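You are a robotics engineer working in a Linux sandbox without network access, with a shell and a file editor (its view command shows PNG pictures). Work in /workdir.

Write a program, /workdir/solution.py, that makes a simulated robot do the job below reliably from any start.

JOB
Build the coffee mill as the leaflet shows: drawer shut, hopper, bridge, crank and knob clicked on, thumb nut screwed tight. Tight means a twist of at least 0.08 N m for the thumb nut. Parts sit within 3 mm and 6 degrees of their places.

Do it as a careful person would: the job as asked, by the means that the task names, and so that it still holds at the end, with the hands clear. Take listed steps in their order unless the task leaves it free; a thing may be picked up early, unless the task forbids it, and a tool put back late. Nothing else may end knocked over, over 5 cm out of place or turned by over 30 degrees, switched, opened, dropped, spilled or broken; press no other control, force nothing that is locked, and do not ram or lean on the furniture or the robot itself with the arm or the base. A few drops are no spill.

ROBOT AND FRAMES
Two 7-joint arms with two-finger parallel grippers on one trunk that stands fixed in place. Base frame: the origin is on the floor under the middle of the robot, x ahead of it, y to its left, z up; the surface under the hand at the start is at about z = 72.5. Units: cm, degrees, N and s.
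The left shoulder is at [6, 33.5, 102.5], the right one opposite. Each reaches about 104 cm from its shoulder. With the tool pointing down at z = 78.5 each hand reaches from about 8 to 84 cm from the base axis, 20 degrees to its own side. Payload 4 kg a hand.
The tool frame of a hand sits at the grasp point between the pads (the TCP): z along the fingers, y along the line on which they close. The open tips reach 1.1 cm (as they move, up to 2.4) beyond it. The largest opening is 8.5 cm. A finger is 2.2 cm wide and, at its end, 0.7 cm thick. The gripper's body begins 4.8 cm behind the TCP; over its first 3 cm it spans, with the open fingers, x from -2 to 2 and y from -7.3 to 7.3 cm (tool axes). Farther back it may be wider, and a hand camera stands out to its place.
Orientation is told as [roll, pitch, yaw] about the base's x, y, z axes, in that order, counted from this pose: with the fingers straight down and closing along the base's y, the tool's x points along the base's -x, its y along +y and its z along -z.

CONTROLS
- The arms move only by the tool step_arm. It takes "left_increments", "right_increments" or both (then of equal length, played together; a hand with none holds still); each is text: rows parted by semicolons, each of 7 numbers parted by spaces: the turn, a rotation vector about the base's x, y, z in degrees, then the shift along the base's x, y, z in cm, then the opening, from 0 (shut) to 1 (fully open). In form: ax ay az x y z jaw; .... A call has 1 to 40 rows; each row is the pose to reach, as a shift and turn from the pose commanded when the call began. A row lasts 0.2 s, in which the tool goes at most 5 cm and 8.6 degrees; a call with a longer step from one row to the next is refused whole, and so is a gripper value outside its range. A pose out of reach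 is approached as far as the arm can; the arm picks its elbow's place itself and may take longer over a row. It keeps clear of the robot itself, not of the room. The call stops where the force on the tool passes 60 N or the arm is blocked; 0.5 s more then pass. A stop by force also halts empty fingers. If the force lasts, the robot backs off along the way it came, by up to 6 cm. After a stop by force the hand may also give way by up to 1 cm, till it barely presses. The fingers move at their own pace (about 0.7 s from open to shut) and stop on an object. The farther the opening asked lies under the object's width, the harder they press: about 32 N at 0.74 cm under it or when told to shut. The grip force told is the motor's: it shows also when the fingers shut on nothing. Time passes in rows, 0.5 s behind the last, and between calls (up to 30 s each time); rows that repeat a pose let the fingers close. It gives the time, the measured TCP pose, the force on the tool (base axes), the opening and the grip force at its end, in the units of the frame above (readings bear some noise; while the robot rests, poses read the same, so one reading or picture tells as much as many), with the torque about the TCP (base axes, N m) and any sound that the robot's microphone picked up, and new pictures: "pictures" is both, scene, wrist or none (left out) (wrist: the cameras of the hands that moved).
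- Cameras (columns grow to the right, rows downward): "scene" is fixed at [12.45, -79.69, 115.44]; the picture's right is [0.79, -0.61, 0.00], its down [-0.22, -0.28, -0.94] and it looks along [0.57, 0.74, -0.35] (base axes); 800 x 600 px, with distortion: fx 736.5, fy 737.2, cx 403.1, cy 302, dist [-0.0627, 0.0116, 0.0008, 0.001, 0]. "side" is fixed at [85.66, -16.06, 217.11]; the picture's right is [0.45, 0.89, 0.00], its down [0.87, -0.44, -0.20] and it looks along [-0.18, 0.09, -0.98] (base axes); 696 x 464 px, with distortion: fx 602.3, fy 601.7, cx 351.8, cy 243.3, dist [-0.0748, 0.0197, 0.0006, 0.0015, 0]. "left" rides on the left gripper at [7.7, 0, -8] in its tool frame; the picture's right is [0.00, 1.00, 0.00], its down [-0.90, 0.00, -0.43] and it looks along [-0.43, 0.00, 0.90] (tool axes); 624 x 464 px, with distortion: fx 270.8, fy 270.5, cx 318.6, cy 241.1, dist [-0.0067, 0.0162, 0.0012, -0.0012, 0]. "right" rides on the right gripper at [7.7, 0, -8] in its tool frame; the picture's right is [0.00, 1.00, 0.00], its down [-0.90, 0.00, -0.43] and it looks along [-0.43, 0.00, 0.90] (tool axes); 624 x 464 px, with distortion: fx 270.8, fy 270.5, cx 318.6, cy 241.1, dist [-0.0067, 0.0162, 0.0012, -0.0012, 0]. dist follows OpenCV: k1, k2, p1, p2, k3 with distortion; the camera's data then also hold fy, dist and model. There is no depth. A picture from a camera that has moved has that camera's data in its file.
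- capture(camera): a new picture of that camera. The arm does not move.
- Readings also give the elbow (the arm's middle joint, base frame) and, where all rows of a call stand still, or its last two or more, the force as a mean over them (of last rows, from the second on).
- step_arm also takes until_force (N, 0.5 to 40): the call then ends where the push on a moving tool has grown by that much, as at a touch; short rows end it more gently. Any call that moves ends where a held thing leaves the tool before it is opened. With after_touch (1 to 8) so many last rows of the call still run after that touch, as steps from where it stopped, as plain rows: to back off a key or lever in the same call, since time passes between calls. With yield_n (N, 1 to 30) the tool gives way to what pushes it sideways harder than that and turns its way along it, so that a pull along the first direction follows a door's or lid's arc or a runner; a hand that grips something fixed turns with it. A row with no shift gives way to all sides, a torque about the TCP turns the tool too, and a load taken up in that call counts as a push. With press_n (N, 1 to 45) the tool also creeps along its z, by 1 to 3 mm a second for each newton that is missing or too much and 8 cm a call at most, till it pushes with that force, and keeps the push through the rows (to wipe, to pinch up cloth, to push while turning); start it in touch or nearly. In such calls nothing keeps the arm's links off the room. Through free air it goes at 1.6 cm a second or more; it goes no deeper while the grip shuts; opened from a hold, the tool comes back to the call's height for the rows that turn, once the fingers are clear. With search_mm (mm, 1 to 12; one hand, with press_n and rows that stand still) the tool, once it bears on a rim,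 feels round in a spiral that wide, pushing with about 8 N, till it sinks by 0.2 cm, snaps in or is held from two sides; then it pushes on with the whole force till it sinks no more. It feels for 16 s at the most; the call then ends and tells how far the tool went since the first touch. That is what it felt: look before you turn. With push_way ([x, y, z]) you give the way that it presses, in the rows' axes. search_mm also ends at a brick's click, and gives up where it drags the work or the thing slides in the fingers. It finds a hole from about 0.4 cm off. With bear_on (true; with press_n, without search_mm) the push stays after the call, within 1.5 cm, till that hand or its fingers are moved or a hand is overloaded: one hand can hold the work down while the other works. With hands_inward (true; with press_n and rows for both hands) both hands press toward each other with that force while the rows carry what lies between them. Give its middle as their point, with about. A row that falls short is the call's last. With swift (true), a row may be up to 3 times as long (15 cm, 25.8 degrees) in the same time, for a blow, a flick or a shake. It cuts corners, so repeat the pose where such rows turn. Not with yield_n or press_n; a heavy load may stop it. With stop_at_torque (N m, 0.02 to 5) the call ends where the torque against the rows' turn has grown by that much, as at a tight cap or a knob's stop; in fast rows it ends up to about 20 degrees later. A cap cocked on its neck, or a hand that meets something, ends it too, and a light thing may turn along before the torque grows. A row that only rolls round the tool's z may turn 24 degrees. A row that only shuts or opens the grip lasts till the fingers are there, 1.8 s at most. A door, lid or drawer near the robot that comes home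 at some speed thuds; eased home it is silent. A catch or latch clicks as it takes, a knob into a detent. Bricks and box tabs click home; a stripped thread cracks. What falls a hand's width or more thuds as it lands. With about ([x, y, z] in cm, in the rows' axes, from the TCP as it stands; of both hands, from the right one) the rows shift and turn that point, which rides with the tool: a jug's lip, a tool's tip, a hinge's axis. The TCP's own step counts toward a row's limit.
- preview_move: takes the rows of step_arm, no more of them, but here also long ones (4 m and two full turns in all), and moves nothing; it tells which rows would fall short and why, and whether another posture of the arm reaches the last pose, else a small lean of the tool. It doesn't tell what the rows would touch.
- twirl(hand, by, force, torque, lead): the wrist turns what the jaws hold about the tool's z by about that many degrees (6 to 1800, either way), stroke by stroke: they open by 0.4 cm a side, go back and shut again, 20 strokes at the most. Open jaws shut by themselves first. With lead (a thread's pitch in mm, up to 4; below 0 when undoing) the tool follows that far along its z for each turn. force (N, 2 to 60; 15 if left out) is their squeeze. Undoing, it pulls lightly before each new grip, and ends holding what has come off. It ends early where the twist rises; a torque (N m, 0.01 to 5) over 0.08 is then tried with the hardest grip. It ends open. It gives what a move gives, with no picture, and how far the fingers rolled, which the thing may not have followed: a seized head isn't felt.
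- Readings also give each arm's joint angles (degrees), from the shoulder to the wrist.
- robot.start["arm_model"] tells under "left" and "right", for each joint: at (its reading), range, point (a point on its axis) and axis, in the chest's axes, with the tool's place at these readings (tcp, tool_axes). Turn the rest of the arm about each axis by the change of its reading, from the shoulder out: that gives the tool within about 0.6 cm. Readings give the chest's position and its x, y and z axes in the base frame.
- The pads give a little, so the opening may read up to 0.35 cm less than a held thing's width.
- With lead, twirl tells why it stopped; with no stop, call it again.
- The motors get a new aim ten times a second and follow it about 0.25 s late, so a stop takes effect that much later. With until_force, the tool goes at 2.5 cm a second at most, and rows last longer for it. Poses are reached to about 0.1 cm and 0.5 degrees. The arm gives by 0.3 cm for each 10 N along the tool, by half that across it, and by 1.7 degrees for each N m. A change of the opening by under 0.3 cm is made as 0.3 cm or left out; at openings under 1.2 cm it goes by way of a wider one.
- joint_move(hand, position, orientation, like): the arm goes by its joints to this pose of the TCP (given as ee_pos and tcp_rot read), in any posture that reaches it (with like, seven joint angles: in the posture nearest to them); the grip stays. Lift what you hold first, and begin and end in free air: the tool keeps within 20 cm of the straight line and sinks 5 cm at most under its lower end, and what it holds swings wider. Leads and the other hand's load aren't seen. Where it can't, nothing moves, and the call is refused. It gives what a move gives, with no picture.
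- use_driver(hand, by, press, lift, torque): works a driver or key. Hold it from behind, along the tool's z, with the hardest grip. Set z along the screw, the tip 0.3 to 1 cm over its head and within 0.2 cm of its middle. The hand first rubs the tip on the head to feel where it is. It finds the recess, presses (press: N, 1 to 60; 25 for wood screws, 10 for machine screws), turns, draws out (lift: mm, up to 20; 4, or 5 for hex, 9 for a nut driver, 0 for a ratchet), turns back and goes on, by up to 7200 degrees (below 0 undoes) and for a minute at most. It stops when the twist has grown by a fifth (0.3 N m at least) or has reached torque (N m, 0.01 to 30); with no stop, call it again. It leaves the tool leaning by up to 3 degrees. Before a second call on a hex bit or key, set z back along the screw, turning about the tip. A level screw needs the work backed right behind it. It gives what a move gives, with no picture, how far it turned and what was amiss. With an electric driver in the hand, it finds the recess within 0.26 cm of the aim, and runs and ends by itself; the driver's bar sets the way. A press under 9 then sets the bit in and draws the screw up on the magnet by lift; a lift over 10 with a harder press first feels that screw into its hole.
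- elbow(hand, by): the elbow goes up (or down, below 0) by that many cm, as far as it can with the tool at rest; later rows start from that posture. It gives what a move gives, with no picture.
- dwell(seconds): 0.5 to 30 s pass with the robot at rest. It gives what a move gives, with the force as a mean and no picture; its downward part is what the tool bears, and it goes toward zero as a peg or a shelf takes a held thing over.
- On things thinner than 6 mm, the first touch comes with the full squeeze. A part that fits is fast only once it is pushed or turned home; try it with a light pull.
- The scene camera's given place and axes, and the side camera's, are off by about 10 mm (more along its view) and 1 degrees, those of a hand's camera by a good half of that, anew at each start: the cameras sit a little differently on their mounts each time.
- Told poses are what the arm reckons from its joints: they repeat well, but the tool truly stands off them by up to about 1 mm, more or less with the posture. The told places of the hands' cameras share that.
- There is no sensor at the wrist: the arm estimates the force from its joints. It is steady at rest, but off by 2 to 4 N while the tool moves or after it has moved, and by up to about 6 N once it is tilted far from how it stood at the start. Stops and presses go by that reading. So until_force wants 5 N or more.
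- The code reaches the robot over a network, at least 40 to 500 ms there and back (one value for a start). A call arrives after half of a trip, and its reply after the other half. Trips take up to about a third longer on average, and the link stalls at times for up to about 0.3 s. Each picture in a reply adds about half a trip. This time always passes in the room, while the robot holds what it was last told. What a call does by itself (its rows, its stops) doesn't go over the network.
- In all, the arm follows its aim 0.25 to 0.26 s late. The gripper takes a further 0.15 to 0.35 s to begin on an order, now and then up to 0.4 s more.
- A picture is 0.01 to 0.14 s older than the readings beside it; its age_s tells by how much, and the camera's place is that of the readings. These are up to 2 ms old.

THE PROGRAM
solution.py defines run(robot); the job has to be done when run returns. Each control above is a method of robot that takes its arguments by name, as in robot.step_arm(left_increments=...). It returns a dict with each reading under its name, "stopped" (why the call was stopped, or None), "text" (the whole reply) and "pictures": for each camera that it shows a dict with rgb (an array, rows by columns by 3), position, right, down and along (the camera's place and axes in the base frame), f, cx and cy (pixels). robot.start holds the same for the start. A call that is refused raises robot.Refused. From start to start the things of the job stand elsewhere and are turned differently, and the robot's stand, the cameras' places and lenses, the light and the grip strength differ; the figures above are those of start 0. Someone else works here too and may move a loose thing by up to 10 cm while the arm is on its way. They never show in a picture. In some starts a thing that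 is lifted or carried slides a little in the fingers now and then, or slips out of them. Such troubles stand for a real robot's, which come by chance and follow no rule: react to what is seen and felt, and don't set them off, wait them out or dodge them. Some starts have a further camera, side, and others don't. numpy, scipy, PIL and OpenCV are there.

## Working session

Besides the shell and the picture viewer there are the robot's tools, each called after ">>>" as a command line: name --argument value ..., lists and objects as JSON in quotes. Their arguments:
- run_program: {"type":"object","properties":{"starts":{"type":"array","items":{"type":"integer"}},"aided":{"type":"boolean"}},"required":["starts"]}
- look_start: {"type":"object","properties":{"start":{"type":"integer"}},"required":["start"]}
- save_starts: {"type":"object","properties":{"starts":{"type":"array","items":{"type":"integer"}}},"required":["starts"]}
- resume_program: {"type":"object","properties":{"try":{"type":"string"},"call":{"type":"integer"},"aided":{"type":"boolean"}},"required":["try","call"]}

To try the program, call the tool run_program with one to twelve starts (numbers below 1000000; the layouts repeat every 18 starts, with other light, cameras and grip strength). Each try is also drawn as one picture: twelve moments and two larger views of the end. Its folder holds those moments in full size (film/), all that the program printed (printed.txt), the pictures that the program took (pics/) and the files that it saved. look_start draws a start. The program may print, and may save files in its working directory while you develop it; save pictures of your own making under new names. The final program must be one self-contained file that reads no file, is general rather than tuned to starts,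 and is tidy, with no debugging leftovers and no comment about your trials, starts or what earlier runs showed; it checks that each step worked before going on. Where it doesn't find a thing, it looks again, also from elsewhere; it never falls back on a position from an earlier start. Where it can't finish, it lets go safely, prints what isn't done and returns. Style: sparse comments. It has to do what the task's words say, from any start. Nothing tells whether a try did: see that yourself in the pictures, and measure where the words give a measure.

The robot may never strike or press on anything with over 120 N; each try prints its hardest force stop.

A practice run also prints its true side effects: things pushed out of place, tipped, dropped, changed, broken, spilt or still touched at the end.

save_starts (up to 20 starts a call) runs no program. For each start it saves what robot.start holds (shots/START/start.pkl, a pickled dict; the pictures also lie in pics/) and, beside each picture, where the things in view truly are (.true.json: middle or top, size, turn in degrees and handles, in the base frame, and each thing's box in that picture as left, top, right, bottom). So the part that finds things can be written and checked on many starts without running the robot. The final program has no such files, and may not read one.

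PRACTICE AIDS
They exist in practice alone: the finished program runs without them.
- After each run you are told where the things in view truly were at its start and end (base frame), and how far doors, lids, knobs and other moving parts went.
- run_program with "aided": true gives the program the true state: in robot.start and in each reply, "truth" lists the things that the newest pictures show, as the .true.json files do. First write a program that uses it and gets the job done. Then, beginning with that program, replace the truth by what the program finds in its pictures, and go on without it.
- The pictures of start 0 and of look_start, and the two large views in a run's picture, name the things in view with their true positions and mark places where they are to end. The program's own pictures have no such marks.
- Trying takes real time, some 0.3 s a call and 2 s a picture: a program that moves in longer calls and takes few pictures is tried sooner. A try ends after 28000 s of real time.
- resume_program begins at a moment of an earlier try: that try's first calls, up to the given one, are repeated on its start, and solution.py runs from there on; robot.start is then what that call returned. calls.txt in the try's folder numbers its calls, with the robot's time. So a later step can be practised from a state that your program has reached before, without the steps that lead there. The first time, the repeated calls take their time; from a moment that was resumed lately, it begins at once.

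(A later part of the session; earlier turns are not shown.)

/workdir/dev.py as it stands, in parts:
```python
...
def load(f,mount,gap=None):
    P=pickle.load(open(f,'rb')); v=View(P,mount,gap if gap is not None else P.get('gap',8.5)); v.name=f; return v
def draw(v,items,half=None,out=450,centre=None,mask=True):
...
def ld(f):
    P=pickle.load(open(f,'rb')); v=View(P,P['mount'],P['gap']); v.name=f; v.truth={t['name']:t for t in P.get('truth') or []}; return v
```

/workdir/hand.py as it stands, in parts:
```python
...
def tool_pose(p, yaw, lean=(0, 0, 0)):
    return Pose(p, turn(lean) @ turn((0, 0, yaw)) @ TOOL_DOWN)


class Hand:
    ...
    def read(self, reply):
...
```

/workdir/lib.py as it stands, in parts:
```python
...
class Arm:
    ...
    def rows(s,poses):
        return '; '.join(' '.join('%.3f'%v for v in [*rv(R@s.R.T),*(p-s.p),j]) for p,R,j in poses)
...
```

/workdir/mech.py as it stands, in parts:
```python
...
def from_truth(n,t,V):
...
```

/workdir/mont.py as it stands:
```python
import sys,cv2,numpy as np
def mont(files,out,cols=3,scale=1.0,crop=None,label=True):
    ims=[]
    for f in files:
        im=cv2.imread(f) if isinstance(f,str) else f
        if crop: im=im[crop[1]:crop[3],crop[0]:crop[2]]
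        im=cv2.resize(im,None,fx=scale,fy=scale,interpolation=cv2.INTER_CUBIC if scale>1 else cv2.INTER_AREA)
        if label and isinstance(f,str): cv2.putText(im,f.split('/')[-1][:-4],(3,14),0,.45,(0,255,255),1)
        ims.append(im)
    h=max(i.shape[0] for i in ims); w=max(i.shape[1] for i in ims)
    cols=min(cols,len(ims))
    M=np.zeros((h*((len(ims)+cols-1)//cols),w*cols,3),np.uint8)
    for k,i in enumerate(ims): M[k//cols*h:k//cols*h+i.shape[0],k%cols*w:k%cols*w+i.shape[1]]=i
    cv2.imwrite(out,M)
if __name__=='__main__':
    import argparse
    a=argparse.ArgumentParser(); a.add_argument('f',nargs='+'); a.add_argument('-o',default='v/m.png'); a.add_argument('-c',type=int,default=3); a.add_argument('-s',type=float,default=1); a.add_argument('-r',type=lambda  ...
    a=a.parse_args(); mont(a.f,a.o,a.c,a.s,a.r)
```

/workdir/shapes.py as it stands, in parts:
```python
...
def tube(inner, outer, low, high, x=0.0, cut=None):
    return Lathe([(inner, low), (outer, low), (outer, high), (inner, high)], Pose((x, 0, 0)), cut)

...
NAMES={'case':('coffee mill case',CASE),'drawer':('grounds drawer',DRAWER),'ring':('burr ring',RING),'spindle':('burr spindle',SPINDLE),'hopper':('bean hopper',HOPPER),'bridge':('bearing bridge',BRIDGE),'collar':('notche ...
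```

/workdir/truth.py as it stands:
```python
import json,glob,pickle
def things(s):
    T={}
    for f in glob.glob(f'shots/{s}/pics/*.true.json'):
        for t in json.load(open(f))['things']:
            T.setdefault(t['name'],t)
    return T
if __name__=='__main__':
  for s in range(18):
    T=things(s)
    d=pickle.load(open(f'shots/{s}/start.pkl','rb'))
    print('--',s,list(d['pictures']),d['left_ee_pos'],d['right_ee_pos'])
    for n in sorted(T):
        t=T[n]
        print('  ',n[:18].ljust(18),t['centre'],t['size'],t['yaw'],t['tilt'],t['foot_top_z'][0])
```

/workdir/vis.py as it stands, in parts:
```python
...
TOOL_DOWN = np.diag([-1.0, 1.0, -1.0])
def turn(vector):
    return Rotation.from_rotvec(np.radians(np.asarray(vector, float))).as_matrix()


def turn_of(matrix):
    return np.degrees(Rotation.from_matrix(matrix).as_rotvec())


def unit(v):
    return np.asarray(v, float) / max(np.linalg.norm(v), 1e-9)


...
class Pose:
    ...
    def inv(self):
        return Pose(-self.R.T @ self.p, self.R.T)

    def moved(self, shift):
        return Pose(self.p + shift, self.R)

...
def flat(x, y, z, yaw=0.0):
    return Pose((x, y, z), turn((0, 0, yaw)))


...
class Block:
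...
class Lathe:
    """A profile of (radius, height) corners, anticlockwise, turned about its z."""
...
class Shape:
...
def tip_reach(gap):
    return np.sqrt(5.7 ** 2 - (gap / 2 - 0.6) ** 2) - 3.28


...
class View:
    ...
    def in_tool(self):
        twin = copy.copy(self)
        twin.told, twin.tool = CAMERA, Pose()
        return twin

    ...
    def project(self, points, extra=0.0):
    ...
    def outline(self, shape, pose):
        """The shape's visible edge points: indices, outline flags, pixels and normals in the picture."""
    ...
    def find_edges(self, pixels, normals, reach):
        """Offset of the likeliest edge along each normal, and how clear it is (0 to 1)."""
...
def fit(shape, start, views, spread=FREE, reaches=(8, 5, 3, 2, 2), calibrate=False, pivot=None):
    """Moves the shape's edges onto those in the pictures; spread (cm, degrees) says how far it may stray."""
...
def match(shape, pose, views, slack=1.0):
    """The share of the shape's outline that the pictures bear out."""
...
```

```bash
cd /workdir; cat t2.py; cat > refine.py <<'E'
from dev import *
from shapes import tube,NAMES
from scipy.spatial import cKDTree
def refine(build,P,scenes,iters=5,reach=(3,2.5,2,2,1.5),sd=0.15,fixed=()):
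    names=[k for k in P if k not in fixed]; P=dict(P); P0=dict(P)
    for it in range(iters):
        S=build(**P); r=reach[min(it,len(reach)-1)]
        D=[]
        for k in names:
            S1=build(**{**P,k:P[k]+0.01})
            t=cKDTree(np.c_[S1.points,S1.ids*10.]); d,j=t.query(np.c_[S.points,S.ids*10.])
            dp=S1.points[j]-S.points; dp-=S.tangents*(dp*S.tangents).sum(1)[:,None]
            dp[np.linalg.norm(dp,axis=1)>0.025]=0
            D.append(dp)
        n=len(names); N=n+6*len(scenes); rows=[]
        for s,sc in enumerate(scenes):
            if it==0: sc['pose']=fit(S,sc['start'],sc['views'],sc['spread'],(6,4,3))
            pose=sc['pose']; piv=pose@S.middle
            for v in sc['views']:
                idx,outer,px,nr=v.outline(S,pose)
                if not len(idx): continue
                off,cl=v.find_edges(px,nr,r)
                J=np.zeros((len(idx),N))
                for a in range(n): J[:,a]=((v.project(pose@(S.points[idx]+D[a][idx]))-px)*nr).sum(1)/0.01
                for a in range(6):
                    d=np.zeros(6); d[a]=0.01 if a<3 else 0.1
                    q=Pose(piv+d[:3],turn(d[3:]))@pose.moved(-piv)
                    J[:,n+6*s+a]=((v.project(q@S.points[idx])-px)*nr).sum(1)/d[a]
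                rows.append((J,off,cl*np.where(outer,1,.5)))
        J,off,cl=(np.concatenate(c) for c in zip(*rows))
        prior=np.concatenate([np.full(n,1/sd**2)]+[1/np.array(sc['spread'])**2 for sc in scenes])
        stray=np.concatenate([[P[k]-P0[k] for k in names]]+[np.r_[sc['pose']@S.middle-sc['start']@S.middle,turn_of(sc['pose'].R@sc['start'].R.T)] for sc in scenes])
        x=np.zeros(N)
        for w in (r,.6*r,.4*r,.3*r):
            W=cl/(1+((off-J@x)/w)**2)**2
            H=(J.T*W)@J+np.diag(prior); x=np.linalg.solve(H,J.T@(W*off)-prior*stray)
        for a,k in enumerate(names): P[k]+=x[a]
        for s,sc in enumerate(scenes):
            d=x[n+6*s:n+6*s+6]; piv=sc['pose']@S.middle; sc['pose']=Pose(piv+d[:3],turn(d[3:]))@sc['pose'].moved(-piv)
    sig=np.sqrt(np.diag(np.linalg.inv(H)))
    print(' '.join(f'{k}={P[k]:.3f}({sig[a]:.3f})' for a,k in enumerate(names)))
    S=build(**P)
    for sc in scenes:
        print('  ',sc['tag'],'m %.2f'%match(S,sc['pose'],sc['views']),'d',(sc['pose'].p-sc['start'].p).round(2),turn_of(sc['pose'].R@sc['start'].R.T).round(1))
    return P,S
def scene(tag,views,start,spread): return dict(tag=tag,views=views,start=start,spread=spread)
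ON=(.5,.5,.03,.05,.05,5)
MM=pickle.load(open('mounts.pkl','rb'))
def V7(side,n): return [load(f,MM['22'+side].copy(),8.5) for f in sorted(glob.glob(f'runs/007_start22/{side}_{n}_*.pkl'))]
def V(run,*names): return [ld(glob.glob(f'runs/{run:03d}_*/{n}.pkl')[0]) for n in names]
def gp(z,gap,yaw=0,x=0): return Pose((x,0,z+tip_reach(gap)),turn((0,0,yaw))@TOOL_DOWN)
def show(S,scenes,cols=5,out=340):
    mont([draw(v,[(S,sc['pose'])],mask=False,out=out) for sc in scenes for v in sc['views'][:sc.get('n',2)]],'v/m.png',cols)
E
python3 - <<'E'
from truth import things
T=things(22)
for k,t in T.items(): print(k,t['centre'],t['size'],t['yaw'],t['tilt'],t['foot_top_z'])
T=things(11)
for k,t in T.items(): print(k,t['centre'],t['size'],t['yaw'],t['tilt'],t['foot_top_z'])
E
```

```text
from dev import *
from shapes import *
import json
D='runs/007_start22/'
T=json.load(open(D+'truth.json'))
MM=pickle.load(open('mounts.pkl','rb')); M={k[2:]:v for k,v in MM.items() if k.startswith('22')}
def views(n):
    return [load(f,M[f.split('/')[-1][0]]) for f in sorted(glob.glob(D+f'?_{n}_?.pkl'))]
def side(v,c,half,res):
    # picture rectified on the vertical plane through c that faces the camera
    d=v.pose().p-c; d[2]=0; d=unit(d)
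    return ortho(v,Pose(c,np.array([np.cross(UP,d),UP,d]).T),half,res)
if __name__=='__main__':
    ims=[]
    for n,full in [('collar','notched collar'),('nut','thumb nut'),('knob','crank knob'),('ring','burr ring')]:
        c=np.array(T[full]['centre']); V=views(n)
        top=c.copy(); top[2]=T[full]['foot_top_z'][1] if n!='knob' else c[2]
        ims+=[ortho(v,Pose(top),3,75) for v in V[:3]]+[side(V[3],c,3,75)]
    mont(ims,'v/m.png',4)
coffee mill case [55.7, -8.6, 76.6] [13.2, 12.6, 8.2] -97.0 0 [72.5, 80.7]
grounds drawer [38.1, 6.3, 75.5] [8.8, 12.2, 4.4] 98.0 7 [72.5, 78.4]
burr ring [42.8, 22.7, 74.8] [4.2, 4.2, 3.0] 5.0 0 [73.3, 76.3]
burr spindle [63.3, 9.6, 79.1] [2.7, 2.7, 11.1] -86.0 0 [73.5, 84.6]
notched collar [54.2, -27.0, 73.7] [3.0, 2.9, 0.8] -156.0 0 [73.3, 74.1]
bean hopper [43.1, -46.2, 75.1] [9.0, 9.0, 4.0] 4.0 14 [72.1, 78.2]
bearing bridge [60.1, 24.2, 74.0] [10.0, 2.1, 2.1] 148.0 5 [72.5, 75.4]
mill crank [62.1, -41.9, 74.1] [9.6, 1.9, 2.2] -27.0 6 [72.5, 75.7]
thumb nut [39.8, -25.0, 74.2] [2.5, 2.5, 1.8] -36.0 0 [73.3, 75.1]
crank knob [33.1, -21.0, 73.7] [2.8, 2.8, 3.5] 110.0 78 [71.5, 75.8]
cream prep board [52.9, 14.3, 73.4] [22.0, 30.0, 1.8] -86.0 0 [72.5, 74.3]
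green prep board [46.2, -34.2, 72.9] [22.0, 30.0, 0.8] -88.0 0 [72.5, 73.3]
coffee mill case [63.2, -2.6, 76.6] [13.2, 12.6, 8.2] 44.0 0 [72.5, 80.7]
grounds drawer [44.5, 17.6, 75.5] [8.8, 12.2, 4.4] -143.0 0 [73.3, 77.7]
burr ring [48.4, 34.2, 74.8] [4.2, 4.2, 3.0] 38.0 0 [73.3, 76.3]
burr spindle [68.8, 19.0, 79.1] [2.7, 2.7, 11.1] -89.0 0 [73.5, 84.6]
notched collar [42.0, -35.2, 73.7] [3.0, 2.9, 0.8] -138.0 0 [73.3, 74.1]
bean hopper [64.9, -21.4, 75.3] [9.0, 9.0, 4.0] -126.0 0 [73.3, 77.3]
bearing bridge [59.4, 27.0, 74.3] [10.0, 2.1, 2.1] 26.0 0 [73.3, 75.4]
mill crank [71.9, -35.0, 74.1] [9.6, 1.9, 2.2] -121.0 6 [72.5, 75.6]
thumb nut [48.9, -21.0, 74.2] [2.5, 2.5, 1.8] -160.0 0 [73.3, 75.1]
crank knob [48.1, -29.1, 74.5] [2.8, 2.8, 3.5] -125.0 78 [72.3, 76.6]
green prep board [56.6, -29.7, 72.9] [22.0, 30.0, 0.8] -97.0 0 [72.5, 73.3]
cream prep board [58.8, 24.4, 73.4] [22.0, 30.0, 1.8] -89.0 0 [72.5, 74.3]
yellow beaker [68.5, -50.0, 76.9] [6.0, 5.8, 8.8] -90.0 0 [72.5, 81.3]
```

```bash
cd /workdir; cat > r1.py <<'E'
from refine import *
import sys
HELD=(.04,.03,.05,.3,.7,.3); SIDE=(.12,.12,.12,.5,.5,.5)
def held(run,name,inh): 
    v=V(run,name)[0]; return scene(name,[v.in_tool()],inh.inv(),HELD), v.tool@inh.inv()
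which=sys.argv[1]
if which=='ring':
    def build(ro,h,ri,rb,ch): return Shape(Lathe([(rb,0),(ro-ch,0),(ro,ch),(ro,h),(ri,h)]),step=.2)
    P=dict(ro=2.04,h=3.0,ri=1.63,rb=1.35,ch=0.12)
    s,p=held(17,'ring_hold',gp(1.9,4.04))
    sc=[scene('007',V7('l','ring'),flat(42.8,22.7,73.3),ON),scene('017',V(17,'ring_0','ring_1'),flat(48.31,34.21,73.3),ON),s,scene('side',V(17,'ring_side','ring_w0'),p,SIDE)]
if which=='spindle':
    def build(rf,zf,rc,zc,rn,zn,r1,z1,r2,z2,r3,h): return Shape(Lathe([(0,0),(rf-.12,0),(rf,.15),(rf,zf),(rc,zf),(rc,zc),(rn,zn),(r1,zn),(r1,z1),(r2,z1),(r2,z2),(r3,z2),(r3,h-.15),(r3-.1,h),(0,h)]),step=.2)
    P=dict(rf=.37,zf=.8,rc=1.3,zc=1.5,rn=.6,zn=3.4,r1=.5,z1=8.8,r2=.4,z2=10.1,r3=.3,h=11.1)
    i=gp(7.0+.16,1.0); s,p=held(17,'spindle_hold',i)
    sc=[scene('007',V7('l','spindle'),flat(63.3,9.6,73.5),ON),scene('017',V(17,'spindle_0','spindle_1','spindle_2'),flat(68.76,19.11,73.5),ON),s,scene('side',V(17,'spindle_side','spindle_w0'),p,SIDE),
        scene('seated',V(17,'spindle_w2'),flat(60.03,-2.2,77.9),(.1,.1,.05,.5,.5,.1))]
if which=='hopper':
    def build(ri,zi,rf,hf,rn,zn,r1,z1,r2,r3,r4,h,t): return Shape(Lathe([(ri,0),(rf,0),(rf,hf),(rn,hf+.15),(rn,zn),(r1,z1),(r2,2.2),(r3,3.0),(r4,h),(r4-t,h),(r3-t,3.0),(r2-t,2.3),(ri,zi)]),step=.3)
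    P=dict(ri=2.15,zi=1.1,rf=2.9,hf=.2,rn=2.45,zn=.9,r1=3.2,z1=1.5,r2=3.85,r3=4.2,r4=4.35,h=4.0,t=.2)
    Rr=turn((15,0,0))@TOOL_DOWN; i=Pose(np.array((0,-3.95,2.9))-Rr[:,2]*tip_reach(0.3),Rr)
    s,p=held(18,'hopper_hold',i); s['spread']=(.1,.3,.3,4,2,1)
    sc=[scene('018',V(18,'hopper_0','hopper_1'),flat(64.95,-21.25,73.3),ON),s,scene('side',V(18,'hopper_side','hopper_w0'),p,(.2,.2,.2,4,2,.1)),
        scene('seatedL',V(18,'hopper_w5')+V(19,'axis_0','axis_1'),flat(60.05,-2.23,80.7),ON),scene('seatedR',V(19,'bridge_w0','bridge_side'),flat(60.02,-2.17,80.7),ON)]
if which=='bridge':
    def build(ri,ro,h,z0,z1,w,l,li,zh): return Shape(tube(ri,ro,zh,h),Block((-l,-.8),(-w,w),(z0,z1)),Block((.8,l),(-w,w),(z0,z1)),Block((-l,-li),(-w,w),(0,z0+.1)),Block((li,l),(-w,w),(0,z0+.1)),step=.2)
    P=dict(ri=.56,ro=1.03,h=2.1,z0=.7,z1=1.2,w=.63,l=4.9,li=4.5,zh=.6)
    s,p=held(19,'bridge_hold',gp(.6,2.06))
    sc=[scene('007',V7('l','bridge'),Pose((60.1,24.2,72.95),turn((0,0,148))),(.5,.5,.3,6,6,5)),scene('019',V(19,'bridge_0','bridge_1'),flat(59.29,26.98,73.3,26.3),ON),s,scene('side',V(19,'bridge_side','bridge_w0'),p,SIDE),
        scene('seated',V(20,'axis3_0','axis3_1'),flat(60.02,-2.17,84.03,88),ON),scene('seatedL',V(20,'pressed'),flat(60.05,-2.23,84.03,88),(.1,.1,.05,.1,.1,1))]
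if which=='collar':
    def build(ri,ro,h): return Shape(tube(ri,ro,0,h),step=.15)
    P=dict(ri=.58,ro=1.46,h=.8)
    s,p=held(19,'collar_hold',gp(.1,2.9))
    sc=[scene('007',V7('r','collar'),flat(54.2,-27,73.3),ON),scene('019',V(19,'collar_0','collar_1'),flat(41.84,-35.04,73.3),ON),s,scene('seated',V(20,'axis3_0','axis3_1'),flat(60.02,-2.17,86.1),ON),scene('seatedL',V(20,'pressed'),flat(60.05,-2.23,86.1),SIDE)]
if which=='crank':
    def build(ri,ro,h,z0,z1,w,l,rb,zb0,zb,rp,zp): return Shape(tube(ri,ro,0,h),Block((.7,7.3),(-w,w),(z0,z1)),tube(0,rb,zb0,zb,l),Lathe([(0,.8),(rp,.8),(rp,zp-.12),(rp-.1,zp),(0,zp)],Pose((l,0,0))),step=.2)
    P=dict(ri=.46,ro=.96,h=1.1,z0=.3,z1=.8,w=.55,l=7.8,rb=.74,zb0=0.1,zb=1.0,rp=.3,zp=2.2)
    d=Pose([73.71,-31.7,72.65],Rotation.from_matrix([[-0.52,0.85,0.09],[-0.85,-0.52,0.07],[0.1,-0.04,0.99]]).as_matrix())
    s,p=held(20,'crank_hold',gp(.15,1.9)); s['spread']=(.05,.03,.1,.3,2,.5)
    sc=[scene('020',V(20,'crank_0','crank_1'),d,(.3,.3,.2,3,3,3)),s,scene('side',V(20,'crank_side','crank_w0'),p,(.12,.12,.12,2,2,.5)),
        scene('seated',V(20,'axis4_0','axis4_1'),flat(60.05,-2.17,87.0,-90),(.2,.2,.05,1,1,2)),scene('pin',V(23,'pin_0','pin_1'),flat(60.05,-2.2,86.9,-91.3),(.2,.2,.05,1,1,2)),scene('L',V(21,'nut_side'),flat(60.07,-2.23,86.9,-90),(.1,.1,.08,1,1,1))]
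if which=='nut':
    def build(ro,h1,rd,r2,r3,h): return Shape(Lathe([(0.33,0),(ro,0),(ro,h1),(rd,h1),(r2,h1+.3),(r3,h1+.55),(0,h),(0,.9),(.33,.9)]),step=.15)
    P=dict(ro=1.17,h1=1.1,rd=.86,r2=.76,r3=.48,h=1.8)
    s,p=held(21,'nut_hold',gp(.24,2.34))
    sc=[scene('007',V7('r','nut'),flat(39.8,-25,73.3),ON),scene('021',V(21,'nut_0','nut_1'),flat(48.84,-20.84,73.3),ON),s,scene('side',V(21,'nut_side'),p,SIDE),scene('on',V(21,'nut_w2'),flat(60.05,-2.23,88.7),SIDE),scene('on2',V(22,'nut_rest'),flat(60.05,-2.23,88.8),SIDE)]
if which=='knob':
    def build(ri,rs,zs,rb,zb): 
        a0=np.arcsin(rs/rb); arc=[(rb*np.sin(a),zb-rb*np.cos(a)) for a in np.linspace(a0,np.pi,8)]; arc[-1]=(0,arc[-1][1])
        return Shape(Lathe([(ri,0),(rs,0)]+arc+[(0,1.3),(ri,1.3)]),step=.15)
    P=dict(ri=.35,rs=.86,zs=1.4,rb=1.36,zb=2.2)
    sc=[scene('023',V(23,'knob_0','knob_1','knob_2'),Pose([46.39,-28.7,74.12],turn(77*unit(np.cross(UP,[.97,-.13,0])))),(.3,.3,.2,4,4,4))]
    import t4; t=t4.T['crank knob']; vs=V7('r','knob'); sc.append(scene('007',vs,t4.from_truth('knob',t,vs)[1],(.3,.3,.2,4,4,4)))
    v=V(23,'knob_hold0')[0]; g=tool_pose(sc[0]['start']@(0,0,2.3)+(0,0,tip_reach(2.7)-.7),np.degrees(np.arctan2(-.13,.97)))
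    sc.append(scene('held',[v.in_tool()],g.inv()@sc[0]['start'],(.05,.03,.05,1,1,1)))
    for s in sc: s['n']=4
P,S=refine(build,P,sc); show(S,sc)
E
for n in ring collar nut spindle; do echo == $n; python3 r1.py $n; cp v/m.png v/r_$n.png; done
```

```text
== ring
ro=2.027(0.004) h=2.988(0.018) ri=1.616(0.008) rb=1.442(0.016) ch=0.210(0.025)
   007 m 0.69 d [-0.06  0.08  0.05] [ 0.  -0.   1.4]
   017 m 0.63 d [-0.01 -0.01 -0.01] [ 0. -0.  1.]
   ring_hold m 0.47 d [0.02 0.   0.05] [ 0.  0. -0.]
   side m 0.68 d [-0.1   0.16 -0.06] [ 0.   0.1 -0. ]
== collar
ri=0.629(0.007) ro=1.449(0.004) h=0.811(0.015)
   007 m 0.70 d [ 0.09 -0.03  0.01] [-0.   0.  -0.2]
   019 m 0.74 d [0.01 0.01 0.01] [-0.  0. -0.]
   collar_hold m 0.61 d [-0.    0.01  0.  ] [-0.   0.1  0. ]
   seated m 0.53 d [ 0.04 -0.01  0.01] [-0.  -0.   0.1]
   seatedL m 0.48 d [ 0.   -0.03  0.11] [ 0.1  0.  -0. ]
== nut
ro=1.168(0.005) h1=1.133(0.018) rd=0.874(0.008) r2=0.818(0.011) r3=0.454(0.087) h=1.794(0.053)
   007 m 0.69 d [ 0.19 -0.02  0.03] [0. 0. 0.]
   021 m 0.72 d [ 0.01 -0.    0.02] [-0.  0. -0.]
   nut_hold m 0.55 d [0.01 0.02 0.02] [0. 0. 0.]
   side m 0.43 d [-0.   -0.04  0.09] [0. 0. 0.]
   on m 0.53 d [ 0.   -0.02  0.06] [ 0.  0. -0.]
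   on2 m 0.59 d [-0.01 -0.06  0.08] [ 0.1  0.  -0. ]
== spindle
rf=0.283(0.035) zf=0.991(0.032) rc=1.246(0.010) zc=1.664(0.053) rn=0.549(0.015) zn=3.525(0.028) r1=0.486(0.005) z1=8.909(0.047) r2=0.362(0.009) z2=10.204(0.032) r3=0.293(0.008) h=11.172(0.026)
   007 m 0.63 d [0.03 0.03 0.05] [ 0.  -0.   1.4]
   017 m 0.60 d [-0.01 -0.01  0.  ] [ 0.  0. -0.]
   spindle_hold m 0.44 d [-0. -0.  0.] [-0. -0.  0.]
   side m 0.45 d [ 0.04  0.03 -0.17] [ 0.  -0.3 -0. ]
   seated m 0.25 d [-0.01 -0.01 -0.01] [-0.   0.1 -0. ]
```

```bash
cd /workdir; for n in hopper bridge crank knob; do echo == $n; python3 r1.py $n; cp v/m.png v/r_$n.png; done; python3 mont.py v/r_hopper.png v/r_bridge.png -c 1 -s 0.9
```

```text
== hopper
ri=2.112(0.008) zi=1.244(0.032) rf=2.976(0.018) hf=0.253(0.021) rn=2.486(0.029) zn=1.065(0.033) r1=3.134(0.119) z1=1.581(0.101) r2=3.868(0.024) r3=4.015(0.012) r4=4.252(0.005) h=4.043(0.015) t=0.003(0.006)
   018 m 0.71 d [-0.11  0.05 -0.02] [0.  0.  0.3]
   hopper_hold m 0.25 d [-0.06  0.12 -0.16] [-1.5  0.7  0. ]
   side m 0.21 d [0.04 0.02 0.21] [-1.8  0.6 -0. ]
   seatedL m 0.59 d [ 0.02 -0.02  0.03] [-0.  -0.  -0.2]
   seatedR m 0.49 d [ 0.04  0.05 -0.  ] [ 0.   0.  -0.2]
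== bridge
ri=0.630(0.011) ro=1.076(0.006) h=2.076(0.017) z0=0.762(0.016) z1=1.177(0.015) w=0.677(0.003) l=4.911(0.007) li=4.560(0.025) zh=0.742(0.019)
   007 m 0.67 d [0.07 0.01 0.12] [-3.  -3.8 -0.3]
   019 m 0.57 d [0.03 0.04 0.07] [-0.   0.  -0.1]
   bridge_hold m 0.61 d [-0.01 -0.02 -0.  ] [-0.  -0.3  0.3]
   side m 0.52 d [ 0.11  0.28 -0.1 ] [0.  0.  0.2]
   seated m 0.39 d [ 0.02  0.   -0.  ] [-0.   0.   0.1]
   seatedL m 0.40 d [ 0.07 -0.07  0.06] [ 0.  -0.  -0.4]
== crank
ri=0.484(0.012) ro=0.963(0.008) h=1.169(0.026) z0=0.374(0.022) z1=0.802(0.021) w=0.574(0.004) l=7.690(0.016) rb=0.779(0.007) zb0=0.072(0.033) zb=1.012(0.031) rp=0.324(0.009) zp=2.181(0.030)
   020 m 0.71 d [-0.02 -0.04 -0.01] [-0.2 -0.6  0.2]
   crank_hold m 0.71 d [0.03 0.02 0.  ] [-0.   0.7 -0.6]
   side m 0.52 d [ 0.01 -0.02  0.04] [ 0.8 -0.4  0.1]
   seated m 0.59 d [ 0.06 -0.    0.11] [0.4 0.1 0.3]
   pin m 0.52 d [ 0.02 -0.09  0.01] [ 0.1  0.3 -0.1]
   L m 0.58 d [-0.01 -0.07  0.13] [0.8 0.4 0.1]
== knobTraceback (most recent call last):
  File "/workdir/r1.py", line 55, in <module>
    v=V(23,'knob_hold0')[0]; g=tool_pose(sc[0]['start']@(0,0,2.3)+(0,0,tip_reach(2.7)-.7),np.degrees(np.arctan2(-.13,.97)))
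                               ^^^^^^^^^
NameError: name 'tool_pose' is not defined
```

View /workdir/v/m.png

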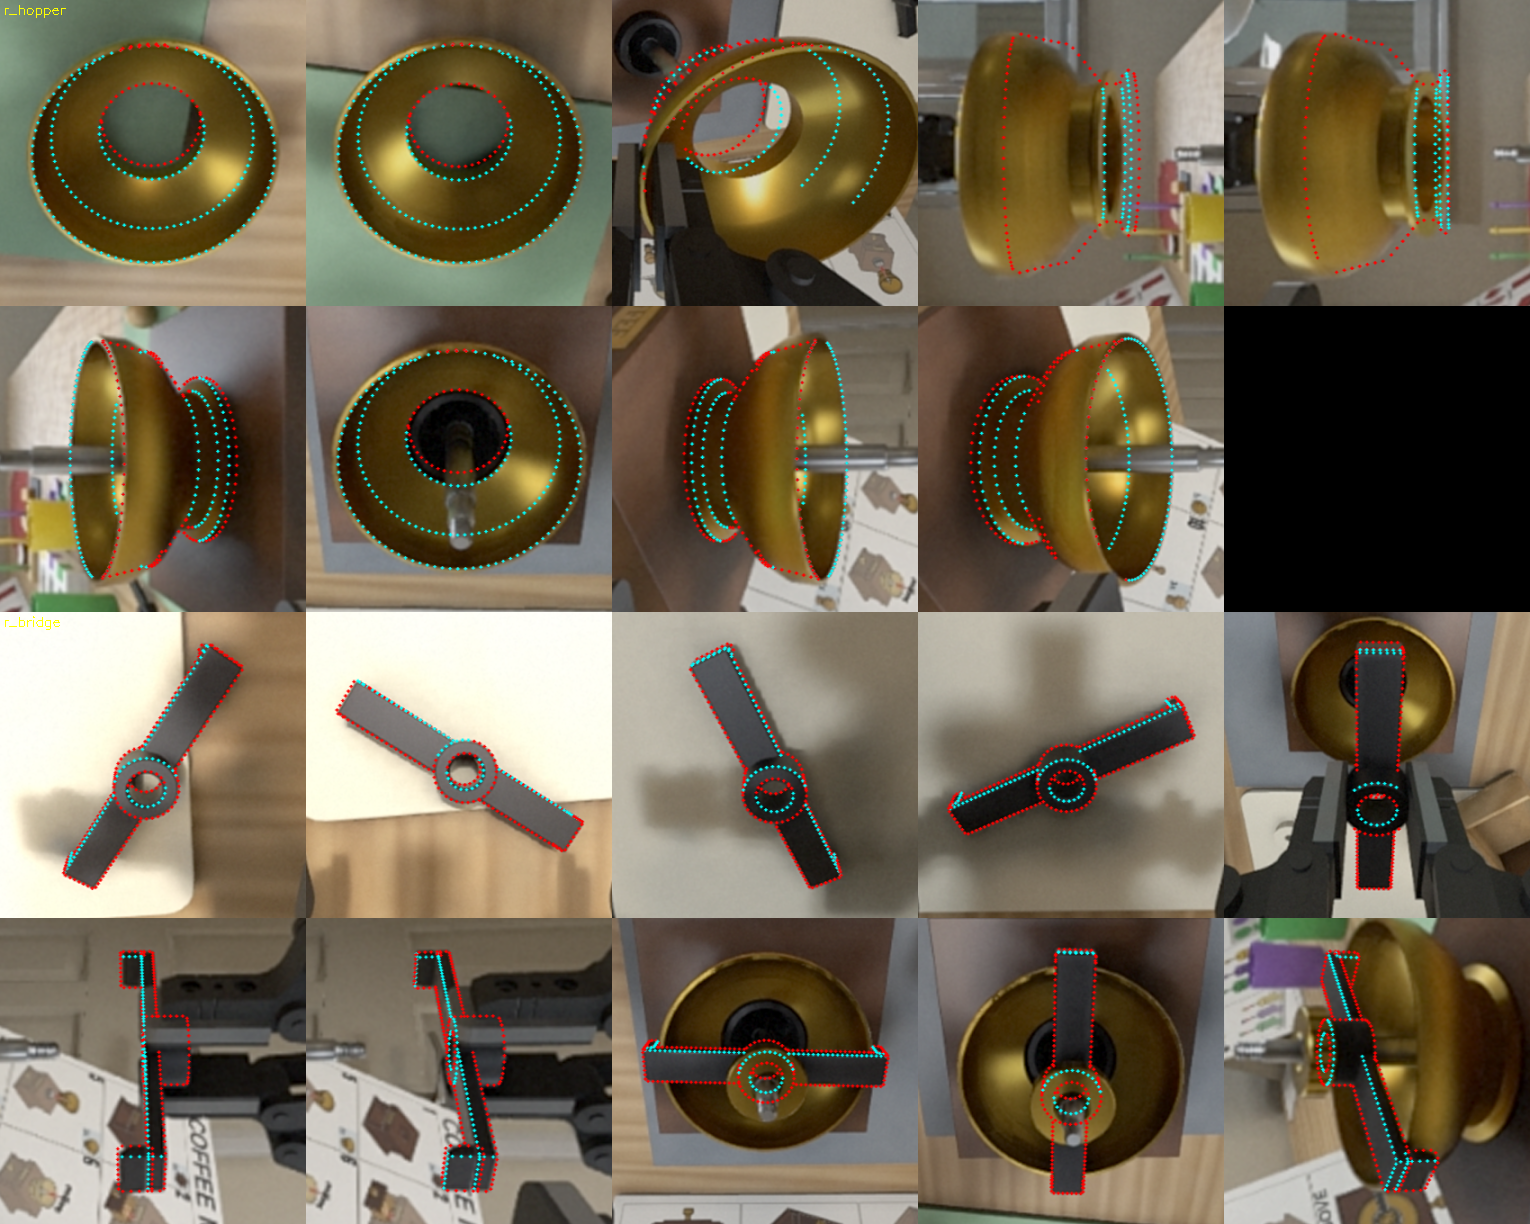

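```bash
cd /workdir; python3 - <<'E'
s=open('r1.py').read()
a=s.index("    def build(ri,zi,rf"); b=s.index("    sc=[scene('018'")
s=s[:a]+'''    def build(ri,zi,rf,hf,rn,zn,r0,r1,r2,r3,r4,h,r5): return Shape(Lathe([(ri,0),(rf,0),(rf,hf),(rn,hf+.05),(rn,zn),(r0,1.4),(r1,1.9),(r2,2.5),(r3,3.2),(r4,h),(r5,h),(r3-.22,3.2),(r2-.25,2.55),(r1-.25,2.0),(ri,zi)]),step=.3)
    P=dict(ri=2.11,zi=1.24,rf=2.97,hf=.22,rn=2.4,zn=1.05,r0=3.1,r1=3.7,r2=4.1,r3=4.35,r4=4.43,h=4.0,r5=4.24)
    Rr=turn((4,0,0))@TOOL_DOWN; i=Pose(np.array((0,-4.2,2.9))-Rr[:,2]*tip_reach(0.3),Rr)
    s,p=held(18,'hopper_hold',i); s['spread']=(.1,.3,.3,4,2,1); s['start']=fit(build(**P),s['start'],s['views'],s['spread'],(14,10,8,6,4)); p=V(18,'hopper_hold')[0].tool@s['start']; print('hand in hopper',s['start'].inv().p,s['start'].inv().R[:,2])
'''+s[b:]
s=s.replace("from refine import *","from refine import *\nfrom hand import tool_pose")
open('r1.py','w').write(s)
E
for n in hopper knob; do echo == $n; python3 r1.py $n; cp v/m.png v/r_$n.png; done; python3 mont.py v/r_hopper.png v/r_knob.png -c 1 -s 0.8
```

```text
== hopper
hand in hopper [-0.083 -4.334  5.224] [ 0.011  0.095 -0.995]
ri=2.116(0.009) zi=1.236(0.027) rf=2.987(0.016) hf=0.211(0.021) rn=2.512(0.029) zn=1.096(0.025) r0=2.951(0.067) r1=3.607(0.039) r2=4.097(0.019) r3=4.342(0.011) r4=4.429(0.006) h=4.003(0.014) r5=4.253(0.006)
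   018 m 0.64 d [-0.1   0.04  0.01] [ 0.   0.  -0.4]
   hopper_hold m 0.65 d [-0.01  0.    0.02] [0.1 0.1 0. ]
   side m 0.51 d [ 0.13 -0.21  0.12] [-0.2  0.1  0. ]
   seatedL m 0.60 d [ 0.03 -0.03  0.03] [-0.  -0.  -1.9]
   seatedR m 0.56 d [ 0.08  0.12 -0.01] [-0.  0. -0.]
== knob
ri=0.507(0.094) rs=0.861(0.007) zs=1.400(0.150) rb=1.333(0.008) zb=2.292(0.019)
   023 m 0.54 d [ 0.05  0.01 -0.  ] [-0.3 -2.4 -0.8]
   007 m 0.42 d [-0.01  0.    0.03] [ 0.3 -0.8  0.2]
   held m 0.64 d [0.06 0.05 0.01] [-0.1  0.7  0.6]
```

View /workdir/v/m.png

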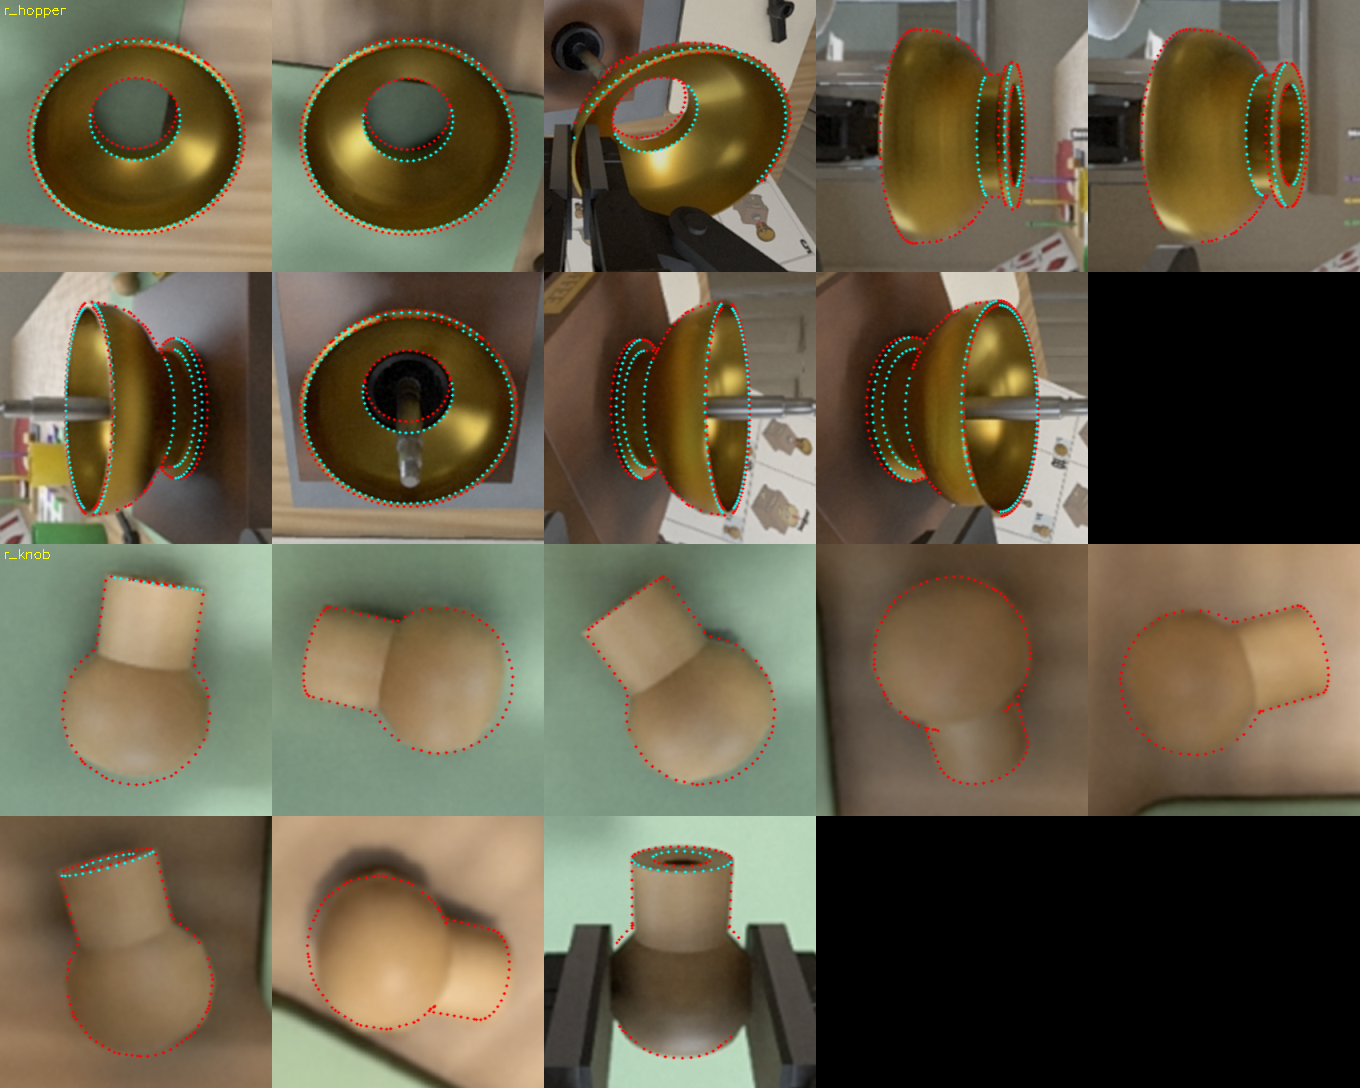

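```bash
cd /workdir; python3 - <<'E'
s=open('r1.py').read()
a=s.index("    def build(ri,rs,zs,rb,zb)"); b=s.index("    sc=[scene('023'")
s=s[:a]+'''    def build(ri,rs,zs,r1,r2,r3,r4,r5,z6,h): return Shape(Lathe([(ri,0),(rs,0),(rs,zs),(r1,1.7),(r2,2.05),(r3,2.5),(r4,2.9),(r5,3.25),(.45,z6),(0,h),(0,1.3),(ri,1.3)]),step=.15)
    P=dict(ri=.42,rs=.86,zs=1.42,r1=1.17,r2=1.33,r3=1.34,r4=1.17,r5=.83,z6=3.45,h=3.5)
'''+s[b:]
open('r1.py','w').write(s)
E
python3 r1.py knob; cp v/m.png v/r_knob.png; python3 mont.py v/r_knob.png v/r_spindle.png  -c 1 -s 0.75
```

```text
ri=0.544(0.072) rs=0.860(0.007) zs=1.396(0.033) r1=1.132(0.020) r2=1.307(0.015) r3=1.344(0.015) r4=1.203(0.018) r5=0.902(0.024) z6=3.435(0.019) h=3.500(0.150)
   023 m 0.69 d [0.02 0.01 0.  ] [-0.6 -0.9 -0.7]
   007 m 0.48 d [-0.    0.    0.01] [ 0.  -0.2  0.1]
   held m 0.69 d [ 0.06  0.05 -0.01] [-0.1  0.3  0.4]
```

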